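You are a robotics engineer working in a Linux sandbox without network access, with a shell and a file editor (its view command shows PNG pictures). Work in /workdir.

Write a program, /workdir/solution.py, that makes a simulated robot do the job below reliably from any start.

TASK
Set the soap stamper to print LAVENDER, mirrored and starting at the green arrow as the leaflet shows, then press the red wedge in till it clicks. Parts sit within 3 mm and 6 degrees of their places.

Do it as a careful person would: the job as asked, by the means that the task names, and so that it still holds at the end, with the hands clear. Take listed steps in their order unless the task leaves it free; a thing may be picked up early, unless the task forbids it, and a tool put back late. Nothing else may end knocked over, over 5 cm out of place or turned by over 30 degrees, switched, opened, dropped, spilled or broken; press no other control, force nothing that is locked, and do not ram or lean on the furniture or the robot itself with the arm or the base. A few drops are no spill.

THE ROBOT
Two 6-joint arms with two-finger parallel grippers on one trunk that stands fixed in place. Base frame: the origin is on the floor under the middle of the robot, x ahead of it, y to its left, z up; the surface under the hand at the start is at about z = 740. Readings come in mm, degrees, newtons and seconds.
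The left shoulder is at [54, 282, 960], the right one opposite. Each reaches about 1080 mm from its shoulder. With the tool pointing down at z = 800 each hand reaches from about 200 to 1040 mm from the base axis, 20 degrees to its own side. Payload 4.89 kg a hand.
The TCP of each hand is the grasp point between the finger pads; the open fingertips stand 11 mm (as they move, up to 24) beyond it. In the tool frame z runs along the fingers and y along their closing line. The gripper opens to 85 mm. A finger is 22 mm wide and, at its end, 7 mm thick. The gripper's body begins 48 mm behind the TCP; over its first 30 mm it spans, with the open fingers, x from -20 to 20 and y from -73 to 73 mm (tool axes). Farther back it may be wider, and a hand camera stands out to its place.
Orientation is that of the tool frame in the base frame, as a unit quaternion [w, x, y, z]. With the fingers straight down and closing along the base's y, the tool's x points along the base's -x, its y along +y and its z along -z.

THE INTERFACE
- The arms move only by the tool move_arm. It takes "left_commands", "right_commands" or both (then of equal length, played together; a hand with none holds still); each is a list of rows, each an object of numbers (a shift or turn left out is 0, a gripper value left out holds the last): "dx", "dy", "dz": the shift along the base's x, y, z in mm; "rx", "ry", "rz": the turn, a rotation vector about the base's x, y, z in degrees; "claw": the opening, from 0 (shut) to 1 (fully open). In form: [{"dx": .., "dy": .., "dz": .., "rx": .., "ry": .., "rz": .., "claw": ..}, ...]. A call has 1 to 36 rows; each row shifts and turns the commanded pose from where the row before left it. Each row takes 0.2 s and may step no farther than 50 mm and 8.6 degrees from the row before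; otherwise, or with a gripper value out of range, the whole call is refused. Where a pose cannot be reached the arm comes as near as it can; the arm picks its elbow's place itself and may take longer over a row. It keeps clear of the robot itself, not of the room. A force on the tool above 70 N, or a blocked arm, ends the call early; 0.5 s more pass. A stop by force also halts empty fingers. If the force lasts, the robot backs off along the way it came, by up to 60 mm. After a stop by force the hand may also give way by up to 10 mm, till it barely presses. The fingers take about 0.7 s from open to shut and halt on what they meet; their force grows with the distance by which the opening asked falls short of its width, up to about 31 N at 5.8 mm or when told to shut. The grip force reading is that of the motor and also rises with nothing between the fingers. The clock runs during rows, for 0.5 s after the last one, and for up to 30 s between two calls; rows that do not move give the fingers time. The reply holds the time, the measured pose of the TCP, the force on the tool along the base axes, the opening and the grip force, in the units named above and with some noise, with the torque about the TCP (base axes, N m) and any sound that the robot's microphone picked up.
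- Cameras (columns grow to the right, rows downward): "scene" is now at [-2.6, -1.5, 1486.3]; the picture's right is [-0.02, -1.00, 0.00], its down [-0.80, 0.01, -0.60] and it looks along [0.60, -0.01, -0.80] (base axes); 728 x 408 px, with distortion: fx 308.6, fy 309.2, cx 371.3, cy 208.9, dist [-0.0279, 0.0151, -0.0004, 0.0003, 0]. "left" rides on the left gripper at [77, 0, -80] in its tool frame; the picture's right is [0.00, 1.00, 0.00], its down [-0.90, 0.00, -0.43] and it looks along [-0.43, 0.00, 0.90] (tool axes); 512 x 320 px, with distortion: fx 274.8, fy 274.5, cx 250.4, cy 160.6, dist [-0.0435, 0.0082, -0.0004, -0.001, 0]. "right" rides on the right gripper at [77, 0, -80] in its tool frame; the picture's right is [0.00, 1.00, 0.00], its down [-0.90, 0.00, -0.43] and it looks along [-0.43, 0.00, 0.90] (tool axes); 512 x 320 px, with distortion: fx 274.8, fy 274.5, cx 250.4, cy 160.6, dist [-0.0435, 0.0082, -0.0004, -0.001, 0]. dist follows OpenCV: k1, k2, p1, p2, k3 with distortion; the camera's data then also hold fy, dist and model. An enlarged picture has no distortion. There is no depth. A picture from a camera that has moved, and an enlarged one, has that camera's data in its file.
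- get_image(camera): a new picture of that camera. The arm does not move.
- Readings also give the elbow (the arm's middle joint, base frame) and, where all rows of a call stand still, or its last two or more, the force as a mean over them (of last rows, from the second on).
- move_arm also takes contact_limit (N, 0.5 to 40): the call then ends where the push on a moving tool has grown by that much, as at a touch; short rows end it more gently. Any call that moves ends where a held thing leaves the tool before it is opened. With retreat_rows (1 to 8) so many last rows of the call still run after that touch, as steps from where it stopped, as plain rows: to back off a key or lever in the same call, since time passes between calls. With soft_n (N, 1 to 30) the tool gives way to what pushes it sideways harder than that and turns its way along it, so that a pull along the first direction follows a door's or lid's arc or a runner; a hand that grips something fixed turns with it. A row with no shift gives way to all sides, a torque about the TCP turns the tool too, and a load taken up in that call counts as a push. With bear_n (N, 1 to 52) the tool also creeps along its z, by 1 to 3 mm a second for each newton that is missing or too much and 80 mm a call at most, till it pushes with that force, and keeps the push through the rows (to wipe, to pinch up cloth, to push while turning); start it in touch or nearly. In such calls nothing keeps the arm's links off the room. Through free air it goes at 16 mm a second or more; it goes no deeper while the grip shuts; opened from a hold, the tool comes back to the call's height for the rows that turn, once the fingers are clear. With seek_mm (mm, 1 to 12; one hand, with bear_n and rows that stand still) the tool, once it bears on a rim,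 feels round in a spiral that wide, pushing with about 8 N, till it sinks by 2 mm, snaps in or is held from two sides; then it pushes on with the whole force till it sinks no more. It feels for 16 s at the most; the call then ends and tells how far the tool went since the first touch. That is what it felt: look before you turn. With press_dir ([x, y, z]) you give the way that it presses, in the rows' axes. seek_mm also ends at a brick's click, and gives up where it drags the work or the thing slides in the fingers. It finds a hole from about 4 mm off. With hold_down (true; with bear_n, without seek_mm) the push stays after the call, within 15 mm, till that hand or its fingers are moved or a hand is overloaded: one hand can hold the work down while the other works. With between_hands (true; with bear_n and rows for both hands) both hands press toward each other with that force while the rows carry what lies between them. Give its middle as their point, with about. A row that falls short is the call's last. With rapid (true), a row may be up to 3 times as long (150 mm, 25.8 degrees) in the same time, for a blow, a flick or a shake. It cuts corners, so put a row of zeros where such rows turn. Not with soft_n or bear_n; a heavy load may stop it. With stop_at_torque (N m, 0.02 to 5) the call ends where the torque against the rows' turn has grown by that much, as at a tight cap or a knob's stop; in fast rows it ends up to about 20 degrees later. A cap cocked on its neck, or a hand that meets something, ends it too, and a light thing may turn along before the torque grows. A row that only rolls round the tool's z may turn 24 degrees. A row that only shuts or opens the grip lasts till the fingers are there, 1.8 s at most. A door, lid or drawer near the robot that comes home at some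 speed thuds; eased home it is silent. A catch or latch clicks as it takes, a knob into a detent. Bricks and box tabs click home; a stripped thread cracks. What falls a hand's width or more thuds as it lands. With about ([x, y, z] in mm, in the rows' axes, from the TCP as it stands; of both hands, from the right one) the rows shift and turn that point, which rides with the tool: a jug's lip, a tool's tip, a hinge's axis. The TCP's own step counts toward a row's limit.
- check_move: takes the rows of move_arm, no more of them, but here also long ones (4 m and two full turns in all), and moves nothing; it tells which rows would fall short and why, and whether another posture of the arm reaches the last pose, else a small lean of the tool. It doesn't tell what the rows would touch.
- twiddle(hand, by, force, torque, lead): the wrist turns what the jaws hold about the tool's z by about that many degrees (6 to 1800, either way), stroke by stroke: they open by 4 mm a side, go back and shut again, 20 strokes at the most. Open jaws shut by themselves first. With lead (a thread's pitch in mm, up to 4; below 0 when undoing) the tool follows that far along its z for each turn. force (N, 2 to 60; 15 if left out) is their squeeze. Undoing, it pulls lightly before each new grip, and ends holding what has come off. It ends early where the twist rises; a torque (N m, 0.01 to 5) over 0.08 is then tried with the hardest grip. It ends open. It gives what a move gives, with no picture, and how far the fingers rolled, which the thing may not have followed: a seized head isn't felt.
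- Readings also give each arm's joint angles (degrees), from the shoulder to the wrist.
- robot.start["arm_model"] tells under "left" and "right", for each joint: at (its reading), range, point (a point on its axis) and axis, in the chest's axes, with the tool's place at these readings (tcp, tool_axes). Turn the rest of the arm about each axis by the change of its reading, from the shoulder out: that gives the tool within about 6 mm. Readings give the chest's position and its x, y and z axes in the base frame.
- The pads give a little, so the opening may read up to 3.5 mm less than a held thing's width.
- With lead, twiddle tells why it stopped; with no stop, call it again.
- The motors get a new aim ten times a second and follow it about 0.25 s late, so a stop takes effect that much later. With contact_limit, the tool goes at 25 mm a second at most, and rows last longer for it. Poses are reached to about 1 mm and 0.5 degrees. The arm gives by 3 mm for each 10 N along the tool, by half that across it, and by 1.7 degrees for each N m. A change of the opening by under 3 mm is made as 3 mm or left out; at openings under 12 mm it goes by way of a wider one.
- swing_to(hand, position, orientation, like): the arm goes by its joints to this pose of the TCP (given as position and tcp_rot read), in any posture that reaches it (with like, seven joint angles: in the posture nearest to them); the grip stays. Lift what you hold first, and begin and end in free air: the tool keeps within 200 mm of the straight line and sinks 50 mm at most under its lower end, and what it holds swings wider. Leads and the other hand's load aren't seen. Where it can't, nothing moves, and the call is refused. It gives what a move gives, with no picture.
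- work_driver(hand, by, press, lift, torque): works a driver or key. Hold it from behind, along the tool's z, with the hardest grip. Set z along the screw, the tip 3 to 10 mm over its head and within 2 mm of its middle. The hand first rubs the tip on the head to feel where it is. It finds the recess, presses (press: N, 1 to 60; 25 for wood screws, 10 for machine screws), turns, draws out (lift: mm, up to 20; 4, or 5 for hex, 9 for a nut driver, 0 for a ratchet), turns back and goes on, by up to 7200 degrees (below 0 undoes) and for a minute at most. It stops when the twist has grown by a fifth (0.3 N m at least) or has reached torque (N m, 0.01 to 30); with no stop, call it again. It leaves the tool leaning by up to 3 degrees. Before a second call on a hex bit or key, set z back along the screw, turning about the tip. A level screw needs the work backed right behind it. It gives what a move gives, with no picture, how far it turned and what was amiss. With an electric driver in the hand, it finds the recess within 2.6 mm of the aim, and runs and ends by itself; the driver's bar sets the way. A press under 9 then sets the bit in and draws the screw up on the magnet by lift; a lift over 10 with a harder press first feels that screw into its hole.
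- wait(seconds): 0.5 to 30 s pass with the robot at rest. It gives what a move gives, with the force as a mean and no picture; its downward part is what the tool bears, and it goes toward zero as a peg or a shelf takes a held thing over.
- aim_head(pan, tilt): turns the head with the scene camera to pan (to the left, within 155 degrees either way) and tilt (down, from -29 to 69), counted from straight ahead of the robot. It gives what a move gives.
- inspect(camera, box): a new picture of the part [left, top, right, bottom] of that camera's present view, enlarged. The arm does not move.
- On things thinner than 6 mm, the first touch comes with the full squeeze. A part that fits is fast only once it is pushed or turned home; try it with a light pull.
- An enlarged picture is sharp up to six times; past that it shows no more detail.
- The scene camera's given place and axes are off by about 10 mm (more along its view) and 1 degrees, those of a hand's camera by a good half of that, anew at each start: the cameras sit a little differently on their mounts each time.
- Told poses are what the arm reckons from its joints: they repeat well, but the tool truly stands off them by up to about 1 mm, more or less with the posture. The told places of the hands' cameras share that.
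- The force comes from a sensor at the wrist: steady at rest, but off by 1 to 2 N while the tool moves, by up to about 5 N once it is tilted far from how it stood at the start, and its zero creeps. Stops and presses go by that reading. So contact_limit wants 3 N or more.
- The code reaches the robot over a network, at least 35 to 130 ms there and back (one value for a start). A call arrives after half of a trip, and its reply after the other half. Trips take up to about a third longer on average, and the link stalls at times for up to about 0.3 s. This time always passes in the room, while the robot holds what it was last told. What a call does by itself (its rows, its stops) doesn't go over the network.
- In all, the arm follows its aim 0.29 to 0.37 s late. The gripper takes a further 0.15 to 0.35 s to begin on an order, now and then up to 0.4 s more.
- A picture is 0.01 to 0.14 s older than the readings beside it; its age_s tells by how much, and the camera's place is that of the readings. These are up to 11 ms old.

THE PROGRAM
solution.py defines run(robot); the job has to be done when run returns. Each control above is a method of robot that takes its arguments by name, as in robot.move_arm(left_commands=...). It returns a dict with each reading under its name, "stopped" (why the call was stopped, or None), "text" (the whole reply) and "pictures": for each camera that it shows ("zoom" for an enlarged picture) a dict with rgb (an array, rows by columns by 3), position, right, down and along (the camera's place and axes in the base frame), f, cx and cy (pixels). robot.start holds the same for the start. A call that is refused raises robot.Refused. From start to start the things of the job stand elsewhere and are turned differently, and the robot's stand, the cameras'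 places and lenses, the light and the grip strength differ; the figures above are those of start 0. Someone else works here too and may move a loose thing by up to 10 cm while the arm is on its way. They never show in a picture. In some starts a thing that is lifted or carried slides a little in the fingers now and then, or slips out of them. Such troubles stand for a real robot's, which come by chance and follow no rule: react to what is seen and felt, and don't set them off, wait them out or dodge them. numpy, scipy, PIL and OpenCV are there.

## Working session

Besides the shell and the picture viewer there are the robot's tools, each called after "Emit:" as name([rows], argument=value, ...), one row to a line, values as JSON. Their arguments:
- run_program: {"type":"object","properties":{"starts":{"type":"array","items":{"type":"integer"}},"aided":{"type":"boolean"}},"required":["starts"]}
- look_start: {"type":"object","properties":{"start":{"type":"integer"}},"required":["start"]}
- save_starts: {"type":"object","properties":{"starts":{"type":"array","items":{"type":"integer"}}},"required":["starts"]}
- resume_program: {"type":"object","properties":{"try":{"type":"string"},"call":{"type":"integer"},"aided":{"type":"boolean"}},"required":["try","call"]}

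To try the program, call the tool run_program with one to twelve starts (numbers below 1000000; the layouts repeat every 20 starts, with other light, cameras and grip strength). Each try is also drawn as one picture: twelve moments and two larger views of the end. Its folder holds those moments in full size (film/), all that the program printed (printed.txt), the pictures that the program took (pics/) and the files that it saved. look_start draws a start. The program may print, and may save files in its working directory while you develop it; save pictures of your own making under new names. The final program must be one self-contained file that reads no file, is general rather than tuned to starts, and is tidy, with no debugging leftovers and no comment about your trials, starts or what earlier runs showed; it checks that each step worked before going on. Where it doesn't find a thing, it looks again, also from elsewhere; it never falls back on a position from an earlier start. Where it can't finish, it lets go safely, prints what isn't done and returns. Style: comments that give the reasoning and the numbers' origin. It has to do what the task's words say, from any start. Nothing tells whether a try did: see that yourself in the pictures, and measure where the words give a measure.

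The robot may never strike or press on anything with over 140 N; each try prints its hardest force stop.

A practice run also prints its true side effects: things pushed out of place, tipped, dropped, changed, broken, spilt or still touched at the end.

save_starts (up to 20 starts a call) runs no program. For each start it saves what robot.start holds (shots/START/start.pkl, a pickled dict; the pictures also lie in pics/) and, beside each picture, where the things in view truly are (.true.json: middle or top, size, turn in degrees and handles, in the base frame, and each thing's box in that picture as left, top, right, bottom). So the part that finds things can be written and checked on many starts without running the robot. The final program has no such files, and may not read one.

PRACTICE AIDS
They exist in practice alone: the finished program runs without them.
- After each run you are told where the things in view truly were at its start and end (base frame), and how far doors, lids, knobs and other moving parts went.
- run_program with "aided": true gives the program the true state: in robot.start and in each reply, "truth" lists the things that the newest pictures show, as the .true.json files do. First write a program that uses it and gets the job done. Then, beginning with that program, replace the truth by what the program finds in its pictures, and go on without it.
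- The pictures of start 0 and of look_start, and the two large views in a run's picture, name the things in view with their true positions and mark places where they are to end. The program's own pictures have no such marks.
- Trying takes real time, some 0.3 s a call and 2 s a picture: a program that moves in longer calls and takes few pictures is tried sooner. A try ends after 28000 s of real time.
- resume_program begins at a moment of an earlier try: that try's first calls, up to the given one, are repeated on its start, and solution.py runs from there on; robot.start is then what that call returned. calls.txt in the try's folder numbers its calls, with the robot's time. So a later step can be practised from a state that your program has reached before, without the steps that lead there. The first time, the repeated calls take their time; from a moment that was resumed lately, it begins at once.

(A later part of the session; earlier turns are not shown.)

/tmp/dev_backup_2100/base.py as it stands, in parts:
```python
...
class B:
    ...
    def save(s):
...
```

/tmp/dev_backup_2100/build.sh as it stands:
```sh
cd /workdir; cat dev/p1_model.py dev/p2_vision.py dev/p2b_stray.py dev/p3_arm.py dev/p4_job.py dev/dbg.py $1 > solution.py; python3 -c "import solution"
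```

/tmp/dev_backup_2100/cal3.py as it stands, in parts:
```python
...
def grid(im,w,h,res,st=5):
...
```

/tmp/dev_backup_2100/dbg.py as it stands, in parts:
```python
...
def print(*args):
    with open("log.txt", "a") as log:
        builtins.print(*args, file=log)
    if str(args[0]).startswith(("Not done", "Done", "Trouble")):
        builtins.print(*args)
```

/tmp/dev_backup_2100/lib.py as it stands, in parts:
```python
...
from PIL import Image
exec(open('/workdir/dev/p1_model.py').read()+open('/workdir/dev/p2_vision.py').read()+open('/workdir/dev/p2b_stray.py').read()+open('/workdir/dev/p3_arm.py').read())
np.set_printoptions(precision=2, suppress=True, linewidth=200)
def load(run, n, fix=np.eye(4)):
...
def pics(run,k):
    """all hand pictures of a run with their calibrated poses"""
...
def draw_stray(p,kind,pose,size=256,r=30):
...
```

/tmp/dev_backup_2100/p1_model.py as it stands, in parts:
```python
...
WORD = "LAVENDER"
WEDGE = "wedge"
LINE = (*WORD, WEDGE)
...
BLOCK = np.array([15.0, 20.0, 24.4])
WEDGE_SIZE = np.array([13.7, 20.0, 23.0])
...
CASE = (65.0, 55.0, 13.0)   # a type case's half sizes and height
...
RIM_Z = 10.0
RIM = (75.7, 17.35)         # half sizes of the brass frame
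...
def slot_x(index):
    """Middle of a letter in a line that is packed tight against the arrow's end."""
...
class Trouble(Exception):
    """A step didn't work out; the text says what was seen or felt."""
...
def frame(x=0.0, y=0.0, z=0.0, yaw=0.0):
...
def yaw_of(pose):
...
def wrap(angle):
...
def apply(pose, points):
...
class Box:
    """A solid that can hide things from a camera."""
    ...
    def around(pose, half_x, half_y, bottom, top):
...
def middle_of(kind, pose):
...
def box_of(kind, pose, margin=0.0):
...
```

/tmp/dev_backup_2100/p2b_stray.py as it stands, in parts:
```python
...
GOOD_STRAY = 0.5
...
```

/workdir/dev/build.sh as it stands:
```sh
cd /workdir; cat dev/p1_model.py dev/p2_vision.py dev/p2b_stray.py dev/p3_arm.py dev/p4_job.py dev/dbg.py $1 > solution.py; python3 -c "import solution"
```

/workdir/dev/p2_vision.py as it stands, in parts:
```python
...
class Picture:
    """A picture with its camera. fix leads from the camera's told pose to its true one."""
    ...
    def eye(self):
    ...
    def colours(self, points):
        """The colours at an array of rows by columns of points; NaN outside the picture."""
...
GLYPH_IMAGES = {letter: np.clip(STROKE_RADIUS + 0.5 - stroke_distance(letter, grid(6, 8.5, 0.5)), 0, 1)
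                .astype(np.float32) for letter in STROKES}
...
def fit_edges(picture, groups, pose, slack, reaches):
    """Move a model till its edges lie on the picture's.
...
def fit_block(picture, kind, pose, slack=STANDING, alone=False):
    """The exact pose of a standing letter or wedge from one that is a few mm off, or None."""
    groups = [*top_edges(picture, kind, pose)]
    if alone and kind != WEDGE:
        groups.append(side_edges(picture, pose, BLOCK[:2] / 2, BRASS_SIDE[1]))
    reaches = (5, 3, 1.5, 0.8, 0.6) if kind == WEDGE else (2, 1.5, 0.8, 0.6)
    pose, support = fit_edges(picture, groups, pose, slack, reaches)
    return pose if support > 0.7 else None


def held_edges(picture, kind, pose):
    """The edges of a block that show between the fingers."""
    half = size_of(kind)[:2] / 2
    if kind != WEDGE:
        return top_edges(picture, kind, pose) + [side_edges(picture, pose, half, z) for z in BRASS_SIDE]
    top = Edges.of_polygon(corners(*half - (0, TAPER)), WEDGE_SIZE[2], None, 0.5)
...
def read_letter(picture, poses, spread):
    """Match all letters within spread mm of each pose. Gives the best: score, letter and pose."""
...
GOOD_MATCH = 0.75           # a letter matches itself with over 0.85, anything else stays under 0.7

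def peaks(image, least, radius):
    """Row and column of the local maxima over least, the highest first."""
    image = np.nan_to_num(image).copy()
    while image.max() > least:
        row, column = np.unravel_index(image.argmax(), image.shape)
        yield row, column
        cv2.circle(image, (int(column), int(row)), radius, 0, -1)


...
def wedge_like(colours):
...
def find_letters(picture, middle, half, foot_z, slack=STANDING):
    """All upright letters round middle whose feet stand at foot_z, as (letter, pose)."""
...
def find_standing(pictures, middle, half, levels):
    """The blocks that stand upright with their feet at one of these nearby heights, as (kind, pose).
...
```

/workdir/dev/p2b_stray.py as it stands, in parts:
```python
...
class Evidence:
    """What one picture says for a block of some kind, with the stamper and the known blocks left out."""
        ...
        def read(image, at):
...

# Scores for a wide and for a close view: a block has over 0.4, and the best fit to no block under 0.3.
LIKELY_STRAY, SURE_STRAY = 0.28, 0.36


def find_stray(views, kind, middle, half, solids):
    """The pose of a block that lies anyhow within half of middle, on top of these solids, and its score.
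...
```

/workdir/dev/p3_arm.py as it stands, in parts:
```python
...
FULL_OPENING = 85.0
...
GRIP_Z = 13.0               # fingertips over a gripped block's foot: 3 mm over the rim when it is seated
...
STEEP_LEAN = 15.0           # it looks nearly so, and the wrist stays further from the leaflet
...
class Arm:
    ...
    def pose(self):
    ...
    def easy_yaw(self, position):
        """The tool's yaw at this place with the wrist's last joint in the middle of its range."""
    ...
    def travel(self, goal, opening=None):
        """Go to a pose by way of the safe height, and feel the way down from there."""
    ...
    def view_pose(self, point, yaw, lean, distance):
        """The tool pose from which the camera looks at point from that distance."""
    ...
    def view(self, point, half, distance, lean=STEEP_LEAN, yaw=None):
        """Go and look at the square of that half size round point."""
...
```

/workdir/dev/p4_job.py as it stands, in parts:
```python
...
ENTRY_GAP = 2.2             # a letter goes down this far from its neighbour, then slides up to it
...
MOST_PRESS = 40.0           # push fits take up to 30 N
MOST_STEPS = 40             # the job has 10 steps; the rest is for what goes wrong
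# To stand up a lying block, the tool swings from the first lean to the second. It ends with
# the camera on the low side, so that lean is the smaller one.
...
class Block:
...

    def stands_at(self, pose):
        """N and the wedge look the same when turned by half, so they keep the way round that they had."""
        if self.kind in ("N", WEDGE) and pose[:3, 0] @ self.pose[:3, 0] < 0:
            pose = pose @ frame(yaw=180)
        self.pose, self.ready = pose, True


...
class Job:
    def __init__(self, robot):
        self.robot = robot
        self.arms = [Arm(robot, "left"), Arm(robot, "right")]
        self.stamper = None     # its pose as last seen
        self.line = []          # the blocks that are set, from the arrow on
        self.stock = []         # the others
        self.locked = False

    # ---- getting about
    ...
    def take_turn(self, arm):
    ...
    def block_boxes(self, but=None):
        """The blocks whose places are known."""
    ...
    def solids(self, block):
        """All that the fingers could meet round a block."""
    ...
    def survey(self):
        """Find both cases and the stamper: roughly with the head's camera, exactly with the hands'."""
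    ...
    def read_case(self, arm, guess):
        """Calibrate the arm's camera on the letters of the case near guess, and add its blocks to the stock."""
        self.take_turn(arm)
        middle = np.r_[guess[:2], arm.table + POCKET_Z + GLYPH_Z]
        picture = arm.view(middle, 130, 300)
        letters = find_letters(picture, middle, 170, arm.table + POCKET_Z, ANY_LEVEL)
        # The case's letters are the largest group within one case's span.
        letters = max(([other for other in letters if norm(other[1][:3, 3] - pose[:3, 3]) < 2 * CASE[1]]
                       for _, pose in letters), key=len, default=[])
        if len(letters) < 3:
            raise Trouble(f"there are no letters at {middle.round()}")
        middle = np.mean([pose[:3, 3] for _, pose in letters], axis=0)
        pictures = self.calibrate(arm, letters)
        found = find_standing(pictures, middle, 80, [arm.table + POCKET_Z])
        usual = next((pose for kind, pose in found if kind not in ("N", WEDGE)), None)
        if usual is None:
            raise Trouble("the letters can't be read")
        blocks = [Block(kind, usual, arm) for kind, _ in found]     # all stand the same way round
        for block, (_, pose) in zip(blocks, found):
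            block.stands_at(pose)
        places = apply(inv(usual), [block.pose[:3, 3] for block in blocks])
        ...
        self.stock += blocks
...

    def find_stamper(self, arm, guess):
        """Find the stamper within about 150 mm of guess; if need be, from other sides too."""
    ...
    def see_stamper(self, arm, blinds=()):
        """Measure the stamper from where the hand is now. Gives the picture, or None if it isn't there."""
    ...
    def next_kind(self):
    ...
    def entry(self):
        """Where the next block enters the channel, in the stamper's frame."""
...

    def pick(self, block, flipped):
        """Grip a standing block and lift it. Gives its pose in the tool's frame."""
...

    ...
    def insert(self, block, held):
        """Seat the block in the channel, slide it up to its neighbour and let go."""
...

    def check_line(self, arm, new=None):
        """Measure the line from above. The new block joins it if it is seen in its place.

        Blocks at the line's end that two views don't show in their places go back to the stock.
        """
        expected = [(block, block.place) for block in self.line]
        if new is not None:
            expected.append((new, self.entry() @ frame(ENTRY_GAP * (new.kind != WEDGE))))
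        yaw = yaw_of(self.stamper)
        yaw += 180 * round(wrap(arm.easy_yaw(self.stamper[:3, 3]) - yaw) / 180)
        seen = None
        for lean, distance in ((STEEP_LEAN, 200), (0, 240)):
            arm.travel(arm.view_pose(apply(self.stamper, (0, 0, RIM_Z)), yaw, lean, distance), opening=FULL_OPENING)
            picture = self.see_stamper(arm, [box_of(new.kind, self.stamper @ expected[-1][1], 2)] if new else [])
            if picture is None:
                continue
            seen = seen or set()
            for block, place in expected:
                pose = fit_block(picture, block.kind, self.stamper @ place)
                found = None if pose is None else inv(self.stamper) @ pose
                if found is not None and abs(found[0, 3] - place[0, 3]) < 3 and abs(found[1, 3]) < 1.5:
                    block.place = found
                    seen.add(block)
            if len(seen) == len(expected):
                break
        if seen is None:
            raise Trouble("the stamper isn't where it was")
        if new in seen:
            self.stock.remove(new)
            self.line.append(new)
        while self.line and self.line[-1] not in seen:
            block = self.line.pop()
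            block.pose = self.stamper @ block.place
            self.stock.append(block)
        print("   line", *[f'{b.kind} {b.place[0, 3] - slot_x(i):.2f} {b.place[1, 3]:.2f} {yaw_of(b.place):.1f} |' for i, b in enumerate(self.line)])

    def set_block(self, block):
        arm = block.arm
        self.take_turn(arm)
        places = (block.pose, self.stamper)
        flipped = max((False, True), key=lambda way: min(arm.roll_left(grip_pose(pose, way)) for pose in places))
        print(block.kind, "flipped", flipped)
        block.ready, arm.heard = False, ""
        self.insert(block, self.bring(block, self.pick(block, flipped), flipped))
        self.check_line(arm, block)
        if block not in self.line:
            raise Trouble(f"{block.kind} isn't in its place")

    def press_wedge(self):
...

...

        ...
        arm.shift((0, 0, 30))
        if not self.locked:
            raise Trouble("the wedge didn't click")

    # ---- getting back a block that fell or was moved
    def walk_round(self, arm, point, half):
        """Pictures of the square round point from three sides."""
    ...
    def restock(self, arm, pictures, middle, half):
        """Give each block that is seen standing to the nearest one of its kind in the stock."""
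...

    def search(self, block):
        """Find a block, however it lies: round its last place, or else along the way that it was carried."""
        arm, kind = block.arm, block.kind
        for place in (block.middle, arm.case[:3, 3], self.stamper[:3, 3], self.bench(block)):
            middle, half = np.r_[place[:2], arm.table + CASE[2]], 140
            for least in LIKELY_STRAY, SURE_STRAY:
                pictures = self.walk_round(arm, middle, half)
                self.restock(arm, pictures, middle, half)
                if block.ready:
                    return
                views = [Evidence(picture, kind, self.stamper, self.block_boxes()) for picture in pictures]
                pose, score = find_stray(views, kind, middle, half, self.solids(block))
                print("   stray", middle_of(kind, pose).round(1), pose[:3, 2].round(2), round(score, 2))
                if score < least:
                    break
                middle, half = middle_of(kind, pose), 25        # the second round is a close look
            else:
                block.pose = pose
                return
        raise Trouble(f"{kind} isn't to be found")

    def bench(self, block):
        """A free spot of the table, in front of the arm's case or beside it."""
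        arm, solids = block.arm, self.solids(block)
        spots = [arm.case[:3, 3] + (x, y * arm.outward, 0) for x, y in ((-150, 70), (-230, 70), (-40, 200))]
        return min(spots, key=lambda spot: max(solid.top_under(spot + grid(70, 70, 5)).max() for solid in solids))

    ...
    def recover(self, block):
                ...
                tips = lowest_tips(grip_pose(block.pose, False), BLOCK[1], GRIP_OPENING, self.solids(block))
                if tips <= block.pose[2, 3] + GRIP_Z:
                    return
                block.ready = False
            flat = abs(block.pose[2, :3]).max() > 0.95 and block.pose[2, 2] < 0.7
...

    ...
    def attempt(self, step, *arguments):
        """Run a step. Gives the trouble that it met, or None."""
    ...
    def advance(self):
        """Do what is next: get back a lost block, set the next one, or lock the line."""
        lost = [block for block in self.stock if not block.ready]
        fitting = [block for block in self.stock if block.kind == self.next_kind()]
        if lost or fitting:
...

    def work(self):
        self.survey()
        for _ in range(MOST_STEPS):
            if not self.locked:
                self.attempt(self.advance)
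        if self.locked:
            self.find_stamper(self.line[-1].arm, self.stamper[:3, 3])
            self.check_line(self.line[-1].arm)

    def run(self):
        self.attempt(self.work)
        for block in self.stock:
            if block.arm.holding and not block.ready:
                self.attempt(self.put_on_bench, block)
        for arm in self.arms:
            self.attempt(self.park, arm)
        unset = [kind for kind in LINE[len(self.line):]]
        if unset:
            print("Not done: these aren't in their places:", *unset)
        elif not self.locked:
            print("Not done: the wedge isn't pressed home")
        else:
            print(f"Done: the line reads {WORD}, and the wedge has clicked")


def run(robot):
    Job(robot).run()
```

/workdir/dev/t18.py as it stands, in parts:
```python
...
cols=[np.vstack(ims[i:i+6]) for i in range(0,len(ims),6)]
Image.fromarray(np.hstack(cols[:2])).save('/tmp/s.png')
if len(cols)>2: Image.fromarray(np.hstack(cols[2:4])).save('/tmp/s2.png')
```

```bash
cd /workdir && grep -n "slipped" -B5 runs/017_start1/log.txt | cut -c1-230 | sed 's/the commanded pose is now.*//'
```

```text
143-      [308.9] r 1 [0, 0, 0, 0]  -> [598.2, 63.6, 769.7] F[-0.1, 0.7, 0.7] w14.7 g30.5  
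144-      [310.4] r 4 [0.0, 0.0, 12.0, 0.0]  -> [597.7, 63.4, 781.4] F[-0.7, 0.4, -0.7] w14.7 g30.4  
145-      [313.0] r 9 [0.0, 0.0, 68.9, 0.0]  -> [597.7, 63.5, 849.9] F[-0.1, 0.1, -1.5] w14.7 g30.4  
146-      [316.7] r 15 [-195.8, -335.6, 0.4, 2.4]  -> [401.7, -271.8, 849.8] F[0.3, 0.5, -1.1] w14.7 g30.6  
147-      [318.0] r 19 [0.0, 0.0, -54.9, 0.0] {'contact_limit': 6.0} -> [402.3, -271.5, 838.9] F[0.1, 0.4, -0.2] w0.0 g23.4 stopped in row 4 (right hand): the held thing left the tool; 
148:Trouble: the block slipped out of the right hand
--
175-      [393.6] r 18 [1.1, -28.3, -20.4, 0.0] {'contact_limit': 6.0} -> [403.0, -252.3, 766.1] F[-0.2, -1.1, -0.1] w35.5 g0.0  
176-      [395.1] r 1 [0, 0, 0, 0]  -> [403.1, -252.3, 766.1] F[-0.1, -0.9, -0.1] w14.7 g30.5  
177-      [397.2] r 7 [0.0, 0.0, 35.0, 0.0]  -> [402.9, -252.4, 801.6] F[0.0, -1.8, -1.7] w14.7 g31.1  
178-      [400.9] r 15 [-0.7, -33.0, 5.3, 0.6]  -> [402.1, -284.8, 806.7] F[-0.5, 1.8, -0.6] w14.7 g30.7  
179-      [402.7] r 6 [0.0, 0.0, -16.4, 0.0] {'contact_limit': 6.0} -> [402.0, -284.8, 790.8] F[-0.5, 1.6, 0.2] w0.0 g25.1 stopped in row 6 (right hand): the held thing left the tool; 
180:Trouble: the block slipped out of the right hand
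--
585-      [1375.2] r 15 [-0.8, 0.2, -63.6, 0.4] {'contact_limit': 6} -> [391.1, -226.8, 786.6] F[0.0, -1.0, 0.1] w40.0 g0.1  
586-      [1379.6] r 18 [4.8, -28.1, -20.2, 0.0] {'contact_limit': 6.0} -> [396.0, -255.9, 766.8] F[0.4, -1.3, -0.1] w40.0 g0.0  
587-      [1380.9] r 1 [0, 0, 0, 0]  -> [396.0, -255.9, 766.8] F[0.3, -1.1, -0.3] w20.0 g31.0  
588-      [1383.1] r 7 [0.0, 0.0, 35.0, 0.0]  -> [396.1, -255.6, 801.5] F[0.5, -1.2, -0.9] w20.0 g31.5  
589-      [1386.5] r 15 [5.6, -32.2, 5.8, -0.3]  -> [401.8, -288.4, 806.6] F[-0.5, 1.8, -0.1] w0.0 g25.0 stopped in row 15 (right hand): the held thing left the tool; 
590:Trouble: the block slipped out of the right hand
--
617-      [1456.0] r 14 [-0.2, -0.0, -59.9, -0.1] {'contact_limit': 6} -> [367.6, -281.1, 790.2] F[0.3, 0.5, -0.2] w31.2 g0.1  
618-      [1459.7] r 15 [0.0, 0.0, -21.7, 0.0] {'contact_limit': 6.0} -> [368.1, -280.8, 769.7] F[-0.3, 0.6, 0.3] w31.2 g0.0  
619-      [1461.0] r 1 [0, 0, 0, 0]  -> [368.1, -280.8, 769.7] F[0.3, 0.4, 0.4] w15.2 g30.4  
620-      [1462.7] r 4 [0.0, 0.0, 12.0, 0.0]  -> [367.4, -280.9, 781.2] F[0.3, 0.5, -0.9] w15.2 g30.7  
621-      [1464.5] r 9 [0.0, 0.0, 69.2, -0.0]  -> [367.4, -280.9, 838.6] F[0.2, 0.4, -0.4] w0.0 g23.3 stopped in row 7 (right hand): the held thing left the tool; 
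622:Trouble: the block slipped out of the right hand
--
651-      [1538.4] r 1 [0, 0, 0, 0]  -> [359.9, -313.2, 765.4] F[0.9, 0.5, 0.3] w20.0 g31.1  
652-      [1540.0] r 4 [0.0, 0.0, 12.0, 0.0]  -> [359.2, -313.3, 777.0] F[-0.2, 0.4, -0.9] w20.0 g31.0  
653-      [1542.7] r 10 [0.0, 0.0, 73.2, 0.0]  -> [359.5, -313.3, 851.6] F[0.1, 0.9, -0.9] w20.0 g30.8  
654-      [1547.4] r 20 [41.1, 41.5, -1.4, -131.6]  -> [400.9, -271.8, 848.7] F[-0.1, -0.1, -0.9] w20.0 g30.7  
655-      [1549.9] r 18 [0.0, 0.0, -53.9, 0.0] {'contact_limit': 6.0} -> [401.0, -271.4, 824.2] F[0.1, 1.0, 0.5] w0.0 g24.0 stopped in row 9 (right hand): the held thing left the tool; 
656:Trouble: the block slipped out of the right hand
--
803-      [1889.0] r 3 [0.0, 0.0, 9.0, 0.0]  -> [404.3, -273.6, 787.1] F[0.2, 0.4, -0.7] w20.0 g31.5  
804-      [1891.5] r 9 [0.0, 0.0, 63.2, -0.0]  -> [404.7, -273.8, 850.4] F[0.5, 1.0, -0.4] w20.0 g30.7  
805-      fit_held 1.0 0 0
806-   held True [6.5, 0.6, 36.9] tip 0.3 change 1.1
807-      [1893.6] r 25 [69.1, 263.4, -0.8, 171.9]  -> [422.8, -204.2, 850.6] F[0.0, 0.3, -0.3] w0.0 g24.9 stopped in row 7 (right hand): the held thing left the tool; 
808:Trouble: the block slipped out of the right hand
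```

```bash
cd /workdir && cat >> dev/lib.py <<'EOF'

def stray_sample(f):
    d=pickle.load(open(f,'rb')); ps=[]
    for q in d['pictures']:
        p=Picture.__new__(Picture); p.__dict__.update(q); p.rgb=p.rgb.astype(np.float32); p.blinds=[Box(**b) for b in q['blinds']]; ps.append(p)
    d['pictures']=ps; d['solids']=[Box(**b) for b in d['solids']]; d['blocks']=[Box(**b) for b in d['blocks']]; d['name']=f
    return d
EOF
cat > dev/t21.py <<'EOF'
exec(open('dev/lib.py').read())
ims=[]
for f in ['runs/017_start1/stray09.pkl','runs/017_start4/stray01.pkl','runs/017_start7/stray09.pkl','runs/017_start18/stray01.pkl']:
    d=stray_sample(f); st=d['stamper']; tb=d['solids'][0].pose[2,3]
    print(f,d['kind'],d['half'])
    for name,fd in (('table',find_standing(d['pictures'],d['middle'],d['half'],tb+np.array([8,0,13]))),('st',find_standing(d['pictures'],st[:3,3],RIM[0],[st[2,3]]))):
        for k,p in fd: print('  ',name,k,(inv(st)@p)[:3,3],yaw_of(inv(st)@p).round(), [round(read_letter(q,[p],1)[0],2) for q in d['pictures']])
EOF
python3 dev/t21.py
```

```text
runs/017_start1/stray09.pkl R 140
   table L [ 77.76   9.72 -22.01] 3.0 [0.38, 0.87, 0.58]
   st L [60.48  0.07  0.  ] -2.0 [0.97, 0.88, 0.9]
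   st A [45.4  -0.02  0.  ] 0.0 [0.94, 0.91, 0.93]
   st N [0.44 0.27 0.  ] -180.0 [0.94, 0.93, 0.93]
   st V [30.38 -0.53  0.  ] -1.0 [0.94, 0.92, 0.93]
   st E [-29.51   0.2    0.  ] -0.0 [0.94, 0.92, 0.94]
   st E [15.47 -0.4   0.  ] 0.0 [0.95, 0.92, 0.91]
   st D [-15.03   0.11   0.  ] -0.0 [0.95, 0.92, 0.94]
runs/017_start4/stray01.pkl V 140
   table N [156.04  42.63 -27.75] 175.0 [0.94, 0.92, 0.81]
   table L [ 53.91 -12.59 -27.75] 3.0 [0.88, 0.28, 0.62]
   st L [60.17  0.35  0.  ] 0.0 [0.93, 0.94, 0.9]
   st A [45.28  0.76  0.  ] 1.0 [0.91, 0.93, 0.9]
runs/017_start7/stray09.pkl E 140
   table L [-121.77  118.47  -22.54] 70.0 [0.81, 0.45, 0.51]
   table V [ 27.62  10.69 -22.54] -13.0 [0.29, 0.66, 0.5]
   st L [60.82  0.59  0.  ] 1.0 [0.95, 0.96, 0.89]
   st V [30.6   0.15  0.  ] -1.0 [0.95, 0.95, 0.91]
   st A [45.72  0.73  0.  ] -0.0 [0.95, 0.95, 0.9]
   st E [15.62  0.04  0.  ] -0.0 [0.92, 0.94, 0.79]
   st N [ 0.6  -0.12  0.  ] 179.0 [0.89, 0.92, 0.39]
runs/017_start18/stray01.pkl A 140
   table V [-10.8  162.51 -27.47] 63.0 [0.83, 0.72, 0.77]
   st L [60.22  1.34  0.  ] -0.0 [0.9, 0.91, 0.89]
```

```bash
cd /workdir && cat > dev/t22.py <<'EOF'
exec(open('dev/lib.py').read())
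rows=[]
for run,k in((16,22),(16,33),(16,36),(17,4)):
    P=pics(run,k); ims=[]
    for n,p in list(P.items())[1:6]:
        c=p.eye+p.pose[:3,2]*(p.eye[2]-775)/-p.pose[2,2]
        for l,pose in find_letters(p,c,80,p.table+8):
            if l!='N': continue
            for yaw in(0,180):
                q=pose@frame(yaw=yaw)
                if wrap(yaw_of(q)+90)**2>90**2: continue
                for side in(0,180):
                    s=q@frame(yaw=side)
                    w=apply(inv(s),p.eye)-(0,-10,15)
                    if -w[1]/norm(w)<0.15: continue
                    g=grid(9,14,0.2); pts=np.dstack([g[...,0],-10+0*g[...,0],13-g[...,1]])
                    im=np.nan_to_num(p.colours(apply(s,pts))).clip(0,255).astype(np.uint8).copy()
                    cv2.putText(im,f'{side} {-w[1]/norm(w):.2f}',(2,136),0,0.4,(255,255,255))
                    ims.append(im)
    rows+=ims
while len(rows)%8: rows.append(rows[0]*0)
Image.fromarray(cv2.resize(np.vstack([np.hstack(rows[i:i+8]) for i in range(0,len(rows),8)]),None,fx=1.6,fy=1.6)).save('/tmp/s.png')
EOF
python3 dev/t22.py
```

```text
(no output)
```

View /tmp/s.png

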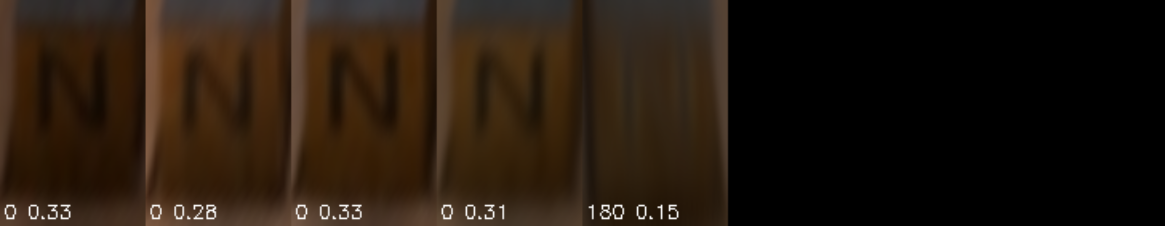

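```bash
cd /workdir && cat > dev/t22.py <<'EOF'
exec(open('dev/lib.py').read())
ims=[]
for f in sorted(glob.glob('runs/017_start[147]/stray*.pkl')):
    d=stray_sample(f); st=d['stamper']
    if d['half']>30 or norm((d['middle']-st[:3,3])[:2])>40: continue
    for p in d['pictures']:
        for l,pose in find_letters(p,d['middle'],40,st[2,3]):
            if l=='N': continue
            for side in(0,180):
                s=pose@frame(yaw=side)
                w=apply(inv(s),p.eye)-(0,-10,15)
                if -w[1]/norm(w)<0.2: continue
                g=grid(9,14,0.2); pts=np.dstack([g[...,0],-10+0*g[...,0],13-g[...,1]])
                im=np.nan_to_num(p.colours(apply(s,pts))).clip(0,255).astype(np.uint8).copy()
                cv2.putText(im,f'{l} {side} {-w[1]/norm(w):.2f}',(2,136),0,0.4,(255,255,255))
                ims.append(im)
ims=ims[:30]
while len(ims)%10: ims.append(ims[0]*0)
Image.fromarray(cv2.resize(np.vstack([np.hstack(ims[i:i+10]) for i in range(0,len(ims),10)]),None,fx=1.3,fy=1.3)).save('/tmp/s.png')
EOF
python3 dev/t22.py
```

```text
(no output)
```

View /tmp/s.png

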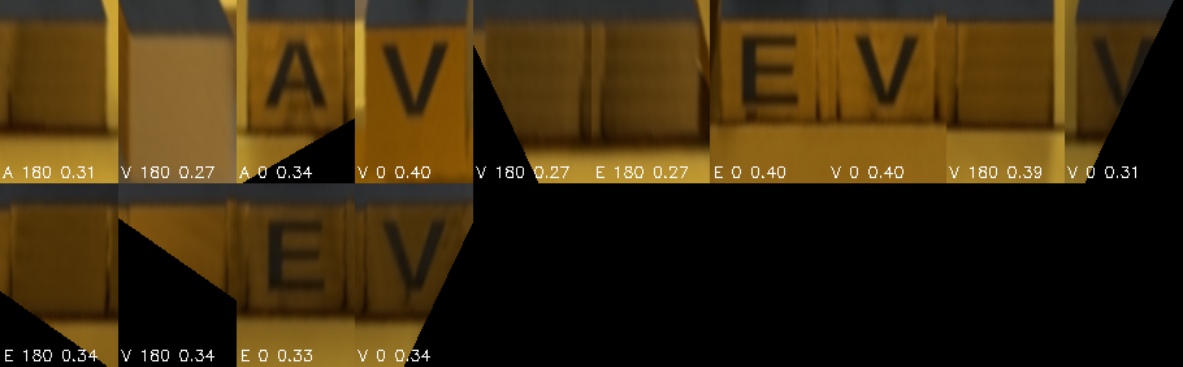

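```bash
cd /workdir && python3 - <<'EOF'
p='dev/p2_vision.py'; s=open(p).read()
def rep(a,b):
    global s
    assert s.count(a)==1,(s.count(a),a)
    s=s.replace(a,b)
rep('''    pose, support = fit_edges(picture, groups, pose, slack, reaches)
    return pose if support > 0.7 else None
''','''    pose, support = fit_edges(picture, groups, pose, slack, reaches)
    # Edges can line up by chance, so the whole top has to look right too.
    if kind == WEDGE:
        alike = wedge_like(picture.colours(apply(pose, grid(5, 8, 1, WEDGE_SIZE[2])))).mean() > 0.3
    else:
        score, letter, _ = read_letter(picture, [pose], 1)
        alike = letter == kind and score > 0.9 * GOOD_MATCH
    return pose if support > 0.7 and alike else None
''')
rep('''def peaks(''','''def label_match(picture, letter, pose):
    """How well the side at the letter's feet shows its label: dark, unmirrored and at 0.7 of the size."""
    x, y, _ = np.moveaxis(grid(8, 10, 0.5), -1, 0)
    side = np.dstack([-0.72 * x, np.full(x.shape, -BLOCK[1] / 2), 16 + 0.66 * y])
    green = np.nan_to_num(picture.colours(apply(pose, side))[..., 1])
    return -cv2.matchTemplate(green, GLYPH_IMAGES[letter], cv2.TM_CCOEFF_NORMED).min()


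def peaks(''')
open(p,'w').write(s)
p='dev/p4_job.py'; s=open(p).read()
rep('''    def pick(self, block, flipped):''','''    def check_label(self, block):
        """N reads the same when turned by half, but only one of its sides bears the label."""
        arm, easy, ways = block.arm, block.arm.easy_yaw(block.middle), []
        for pose in (block.pose, block.pose @ frame(yaw=180)):
            picture = arm.view(block.middle, 20, 200, 0, easy + np.clip(wrap(yaw_of(pose) + 90 - easy), -140, 140))
            pose = fit_block(picture, block.kind, pose)
            if pose is None:
                raise Trouble(f"{block.kind} isn't where it was")
            ways.append((label_match(picture, block.kind, pose), pose))
        print("   label", [round(float(w[0]), 2) for w in ways])
        block.pose = max(ways, key=lambda way: way[0])[1]

    def pick(self, block, flipped):''')
rep('''        self.take_turn(arm)
        places = (block.pose, self.stamper)
''','''        block.ready, arm.heard = False, ""
        self.take_turn(arm)
        if block.kind == "N":
            self.check_label(block)
        places = (block.pose, self.stamper)
''')
rep('''        block.ready, arm.heard = False, ""
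        self.insert(''','''        self.insert(''')
# the label decides N's way round, and the wedge is the same both ways
rep('''    def stands_at(self, pose):
        """N and the wedge look the same when turned by half, so they keep the way round that they had."""
        if self.kind in ("N", WEDGE) and pose[:3, 0] @ self.pose[:3, 0] < 0:
''','''    def stands_at(self, pose):
        """From above, N and the wedge look the same when turned by half: they keep the nearer way round."""
        if self.kind in ("N", WEDGE) and pose[:3, 0] @ self.pose[:3, 0] < 0:
''')
open(p,'w').write(s)
EOF
python3 dev/t21.py
cat > dev/t23.py <<'EOF'
exec(open('dev/lib.py').read())
import sys
from multiprocessing import Pool
for a in sys.argv[1:]: exec(a)
F=sorted(glob.glob('runs/01[7-9]_start*/stray[0-9][0-9].pkl')+glob.glob('runs/02*_start*/stray[0-9][0-9].pkl'))
F=[f for f in F if not('017_start18' in f and int(f[-6:-4])>5)]
def job(f):
    d=stray_sample(f); st=d['stamper']; kind=d['kind']
    if not d['truth']: return
    t=min(d['truth'],key=lambda t:norm(t['centre']-d['middle'])); c=np.array(t['centre'],float)
    if norm((c-d['middle'])[:2])>d['half'] or c[2]<775: return
    V=[Evidence(p,kind,st,d['blocks']) for p in d['pictures']]
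    pose,sc=find_stray(V,kind,d['middle'],d['half'],d['solids'])
    b=[Box.around(frame(*c),14,14,-13,15)]
    none=find_stray([Evidence(p,kind,st,d['blocks']+b) for p in d['pictures']],kind,d['middle'],d['half']+15,d['solids']+b)[1]
    e=apply(pose,(0,0,11.5 if kind==WEDGE else 13.2))-c
    return f"{f[5:]} {kind:5} half {d['half']:3} tilt {t['tilt']:3} | {sc:.2f} err {norm(e):5.1f} tilt {np.degrees(np.arccos(pose[2,2])):3.0f} none {none:.2f}", d['half']<30 and np.hstack([draw_stray(p,kind,pose,200,24) for p in d['pictures']])
with Pool(2) as pool: R=[r for r in pool.map(job,F) if r]
for r in R: print(r[0])
ims=[r[1] for r in R if r[1] is not False]
while len(ims)%2: ims.append(ims[0]*0)
Image.fromarray(np.vstack([np.hstack(ims[i:i+2]) for i in range(0,len(ims),2)])).save('/tmp/s.png')
EOF
OMP_NUM_THREADS=1 python3 dev/t23.py
```

```text
runs/017_start1/stray09.pkl R 140
   st L [60.48  0.07  0.  ] -2.0 [0.97, 0.88, 0.9]
   st A [45.4  -0.02  0.  ] 0.0 [0.94, 0.91, 0.93]
   st N [0.44 0.27 0.  ] -180.0 [0.94, 0.93, 0.93]
   st V [30.38 -0.53  0.  ] -1.0 [0.94, 0.92, 0.93]
   st E [-29.51   0.2    0.  ] -0.0 [0.94, 0.92, 0.94]
   st E [15.47 -0.4   0.  ] 0.0 [0.95, 0.92, 0.91]
   st D [-15.03   0.11   0.  ] -0.0 [0.95, 0.92, 0.94]
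runs/017_start4/stray01.pkl V 140
   table N [156.04  42.63 -27.75] 175.0 [0.94, 0.92, 0.81]
   st L [60.17  0.35  0.  ] 0.0 [0.93, 0.94, 0.9]
   st A [45.28  0.76  0.  ] 1.0 [0.91, 0.93, 0.9]
runs/017_start7/stray09.pkl E 140
   st L [60.82  0.59  0.  ] 1.0 [0.95, 0.96, 0.89]
   st V [30.6   0.15  0.  ] -1.0 [0.95, 0.95, 0.91]
   st A [45.72  0.73  0.  ] -0.0 [0.95, 0.95, 0.9]
   st E [15.62  0.04  0.  ] -0.0 [0.92, 0.94, 0.79]
   st N [ 0.6  -0.12  0.  ] 179.0 [0.89, 0.92, 0.39]
runs/017_start18/stray01.pkl A 140
   table V [-10.8  162.51 -27.47] 63.0 [0.83, 0.72, 0.77]
   st L [60.22  1.34  0.  ] -0.0 [0.9, 0.91, 0.89]
017_start1/stray09.pkl R     half 140 tilt  78 | 0.28 err   4.1 tilt  63 none 0.22
017_start1/stray11.pkl R     half 140 tilt  78 | 0.28 err   4.6 tilt 178 none 0.26
017_start1/stray12.pkl R     half  25 tilt  78 | 0.31 err   4.9 tilt  26 none 0.17
017_start1/stray14.pkl R     half 140 tilt  78 | 0.27 err   3.9 tilt 158 none 0.22
017_start1/stray16.pkl R     half 140 tilt  78 | 0.28 err   3.1 tilt 100 none 0.27
017_start1/stray17.pkl R     half  25 tilt  78 | 0.33 err   8.4 tilt  63 none 0.17
017_start1/stray26.pkl wedge half 140 tilt   0 | 0.41 err   3.9 tilt 169 none 0.21
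017_start1/stray27.pkl wedge half  25 tilt   0 | 0.45 err   1.9 tilt   9 none 0.16
017_start18/stray01.pkl A     half 140 tilt  90 | 0.30 err   2.6 tilt  88 none 0.23
017_start18/stray02.pkl A     half  25 tilt  90 | 0.35 err   2.3 tilt  90 none 0.20
017_start18/stray04.pkl A     half 140 tilt  90 | 0.29 err   2.6 tilt  88 none 0.23
017_start18/stray05.pkl A     half  25 tilt  90 | 0.34 err   2.2 tilt  90 none 0.21
017_start4/stray01.pkl V     half 140 tilt   0 | 0.57 err   1.6 tilt   2 none 0.24
017_start4/stray02.pkl V     half  25 tilt   0 | 0.74 err   1.2 tilt   1 none 0.22
017_start4/stray03.pkl N     half 140 tilt  45 | 0.30 err   3.3 tilt  45 none 0.25
017_start4/stray05.pkl N     half 140 tilt  45 | 0.30 err   3.5 tilt  46 none 0.25
017_start4/stray06.pkl N     half  25 tilt  45 | 0.62 err   4.9 tilt  26 none 0.22
017_start7/stray05.pkl E     half 140 tilt  54 | 0.41 err   2.6 tilt  52 none 0.22
017_start7/stray06.pkl E     half  25 tilt  54 | 0.59 err   2.3 tilt  54 none 0.20
017_start7/stray09.pkl E     half 140 tilt   0 | 0.41 err  39.7 tilt  35 none 0.41
017_start7/stray10.pkl E     half  25 tilt   0 | 0.64 err   1.2 tilt   4 none 0.20
```

View /tmp/s.png

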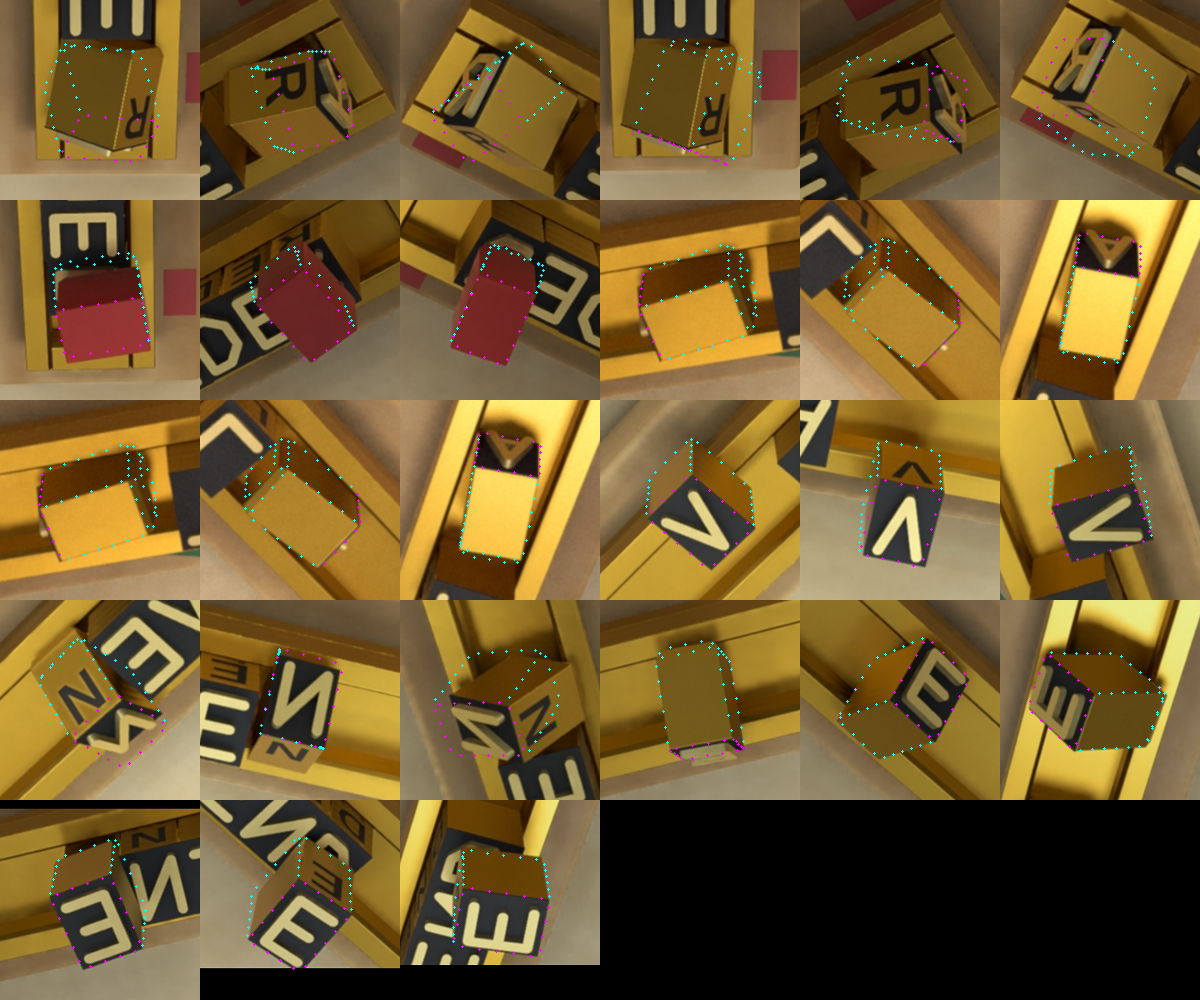

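```bash
cd /workdir && python3 - <<'EOF'
p='dev/p2b_stray.py'; s=open(p).read()
def rep(a,b):
    global s
    assert s.count(a)==1,(s.count(a),a)
    s=s.replace(a,b)
rep("# Scores for a wide and for a close view: a block has over 0.4, and the best fit to no block under 0.3.\nLIKELY_STRAY, SURE_STRAY = 0.28, 0.36\n",
"GOOD_STRAY = 0.28           # in close views a block scores over 0.3, even on brass; mere background about 0.2\n")
open(p,'w').write(s)

p='dev/p4_job.py'; s=open(p).read()
rep("MOST_STEPS = 40             # the job has 10 steps; the rest is for what goes wrong\n",
    "MOST_STEPS = 80             # the job has 10 steps; the rest is for what goes wrong\nMOST_IN_VAIN = 5            # steps in a row that may fail for another reason than a slip\n")
a=s.index("    def check_line("); b=s.index("    def set_block(")
s=s[:a]+'''    def check_line(self, arm, new=None):
        """Measure the line from above. The new block joins it if it is seen in its place.

        Gives the blocks of the line that two views don't show in their places.
        """
        expected = [(block, block.place) for block in self.line]
        if new is not None:
            expected.append((new, self.entry() @ frame(ENTRY_GAP * (new.kind != WEDGE))))
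        yaw = yaw_of(self.stamper)
        yaw += 180 * round(wrap(arm.easy_yaw(self.stamper[:3, 3]) - yaw) / 180)
        seen = None
        for lean, distance in ((STEEP_LEAN, 200), (0, 240)):
            arm.travel(arm.view_pose(apply(self.stamper, (0, 0, RIM_Z)), yaw, lean, distance), opening=FULL_OPENING)
            picture = self.see_stamper(arm, [box_of(new.kind, self.stamper @ expected[-1][1], 2)] if new else [])
            if picture is None:
                continue
            seen = seen or set()
            for block, place in expected:
                pose = fit_block(picture, block.kind, self.stamper @ place)
                found = None if pose is None else inv(self.stamper) @ pose
                if found is not None and abs(found[0, 3] - place[0, 3]) < 3 and abs(found[1, 3]) < 1.5:
                    block.place = found
                    seen.add(block)
            print("   unseen", *[b.kind for b, _ in expected if b not in seen])
            if len(seen) == len(expected):
                break
        if seen is None:
            raise Trouble("the stamper isn't where it was")
        if new in seen:
            self.stock.remove(new)
            self.line.append(new)
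        print("   line", *[f'{b.kind} {b.place[0, 3] - slot_x(i):.2f} {b.place[1, 3]:.2f} {yaw_of(b.place):.1f} |' for i, b in enumerate(self.line)])
        return [block for block in self.line if block not in seen]

    def trim_line(self, arm):
        """After a mishap, count the blocks at the line's open end as lost if they are out of place."""
        unseen = self.check_line(arm)
        while self.line and self.line[-1] in unseen:
            block = self.line.pop()
            block.pose = self.stamper @ block.place
            self.stock.append(block)

'''+s[b:]
rep('''        if not self.locked:
            raise Trouble("the wedge didn't click")''','''        if not self.locked:
            self.trim_line(arm)
            raise Trouble("the wedge didn't click")''')
a=s.index("    def search("); b=s.index("    def bench(")
s=s[:a]+'''    def search(self, block):
        """Find a block, however it lies: round its last place, or else along the way that it was carried."""
        arm, kind = block.arm, block.kind
        # Brass on brass shows only from close by, so the channel is gone over in three parts.
        areas = [(block.middle, 140), *((apply(self.stamper, (x, 0, 0)), 35) for x in (0, -50, 50)),
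                 (arm.case[:3, 3], 140), (self.stamper[:3, 3], 140), (self.bench(block), 140)]
        for place, size in areas:
            middle = np.r_[place[:2], arm.table + CASE[2] if size > 100 else self.stamper[2, 3] + RIM_Z]
            for half in (size, 25):     # the second round is a close look at the best guess
                pictures = self.walk_round(arm, middle, half)
                self.restock(arm, pictures, middle, half)
                if self.lost(kind) != block:
                    return
                views = [Evidence(picture, kind, self.stamper, self.block_boxes()) for picture in pictures]
                pose, score = find_stray(views, kind, middle, half, self.solids(block))
                middle = middle_of(kind, pose)
                print("   stray", middle.round(1), pose[:3, 2].round(2), round(score, 2))
            if score > GOOD_STRAY:
                block.pose = pose
                return
        raise Trouble(f"{kind} isn't to be found")

'''+s[b:]
rep("if self.lost(kind) != block:","if block.ready:")
rep('''                if tips <= block.pose[2, 3] + GRIP_Z:
                    return
''','''                if tips <= block.pose[2, 3] + GRIP_Z:
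                    return self.trim_line(arm)
''')
rep('''        lost = [block for block in self.stock if not block.ready]
''','''        # A block may have been found anew; then it isn't missed any more.
        needed, ready = LINE[len(self.line):], [block.kind for block in self.stock if block.ready]
        self.stock = [b for b in self.stock if b.ready or ready.count(b.kind) < needed.count(b.kind)]
        lost = [block for block in self.stock if not block.ready]
''')
a=s.index("    def work(")
s=s[:a]+'''    def work(self):
        """Set and lock the line. Gives the blocks of it that a last look doesn't show in their places."""
        self.survey()
        in_vain = 0
        for _ in range(MOST_STEPS):
            trouble = self.attempt(self.advance)
            in_vain = 0 if trouble is None or isinstance(trouble, Dropped) else in_vain + 1
            if self.locked or in_vain > MOST_IN_VAIN:
                break
        if self.locked:
            arm = self.line[-1].arm
            self.find_stamper(arm, self.stamper[:3, 3])
            self.unseen = self.check_line(arm)

    def run(self):
        self.attempt(self.work)
        for block in self.stock:
            if block.arm.holding and not block.ready:
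                self.attempt(self.put_on_bench, block)
        for arm in self.arms:
            self.attempt(self.park, arm)
        if self.next_kind():
            print("Not done: still to be set are", *LINE[len(self.line):])
        elif not self.locked:
            print("Not done: the wedge isn't pressed home")
        elif self.unseen != []:
            print("The wedge has clicked, but a last look didn't show all blocks in their places")
        else:
            print(f"Done: the line reads {WORD}, and the wedge has clicked")


def run(robot):
    Job(robot).run()
'''
rep('"""Set and lock the line. Gives the blocks of it that a last look doesn\'t show in their places."""','"""Find the things, set and lock the line, and take a last look at it."""')
rep("self.unseen = self.check_line(arm)","self.checked = not self.check_line(arm)")
rep("elif self.unseen != []:","elif not self.checked:")
rep("        self.locked = False\n","        self.locked = False     # the wedge has clicked\n        self.checked = False    # and a last look has shown every block in its place\n")
open(p,'w').write(s)
EOF
sed -i 's/("Not done", "Done", "Trouble")/("Not done", "Done", "The wedge has")/' dev/dbg.py
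cat > dev/t24.py <<'EOF'
exec(open('dev/lib.py').read())
ims=[]
for k in (22,23,32,33,35,36):
    p=load(16,0) if 0 else None
    f=glob.glob(f'runs/016_start{k}/pics/000_scene.png')[0]
    d=json.load(open(f[:-4]+'.json')); d['rgb']=np.array(Image.open(f).convert('RGB')); p=Picture(d)
    g=grid(400,600,3,740)+(500,0,0)
    im=np.nan_to_num(p.colours(g)).astype(np.uint8).copy()
    for x in (300,400,500): im[:,int((x-100)/3)]=(255,0,255)
    for y in (-400,0,400): im[int((y+600)/3),:]=(255,0,255)
    ims.append(np.rot90(im[::-1]))
Image.fromarray(np.vstack([np.hstack(ims[:3]),np.hstack(ims[3:])])).save('/tmp/s.png')
EOF
python3 dev/t24.py
```

```text
(no output)
```

View /tmp/s.png

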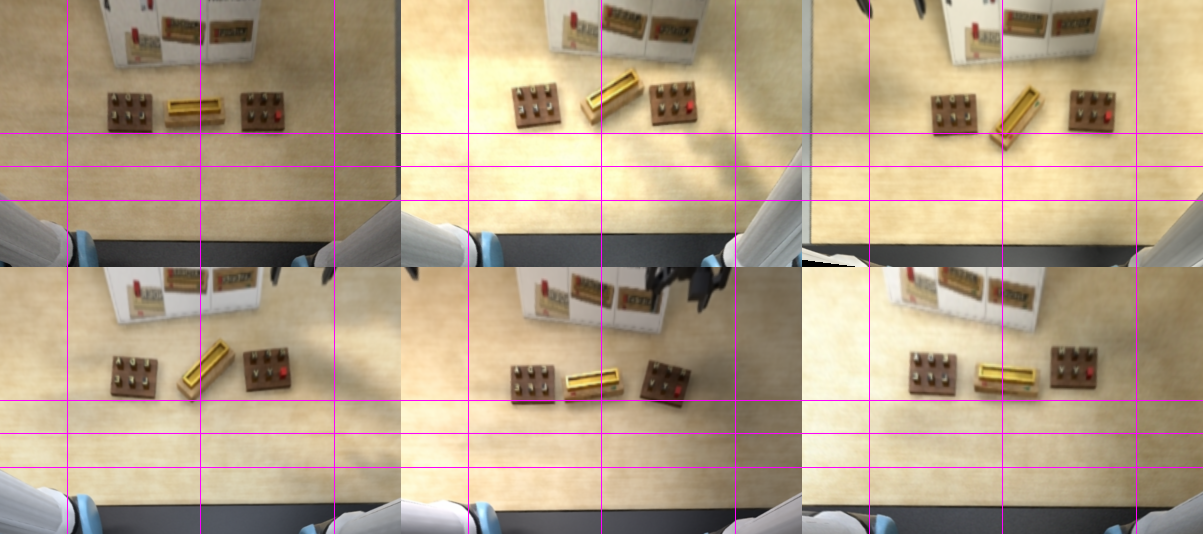

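```bash
cd /workdir && sed -i 's/((-150, 70), (-230, 70), (-40, 200))/((-150, 70), (-240, 70), (-230, -80))/; s/A free spot of the table, in front of the arm.s case or beside it/A free spot of the table, in front of the arm'"'"'s case/' dev/p4_job.py && (cat dev/h_drop.py; echo "SEED, SLOTS, COUNT, SPREAD = 0, range(9), 4, 12") > /tmp/h.py; sh dev/build.sh /tmp/h.py
```

```text
(no output)
```

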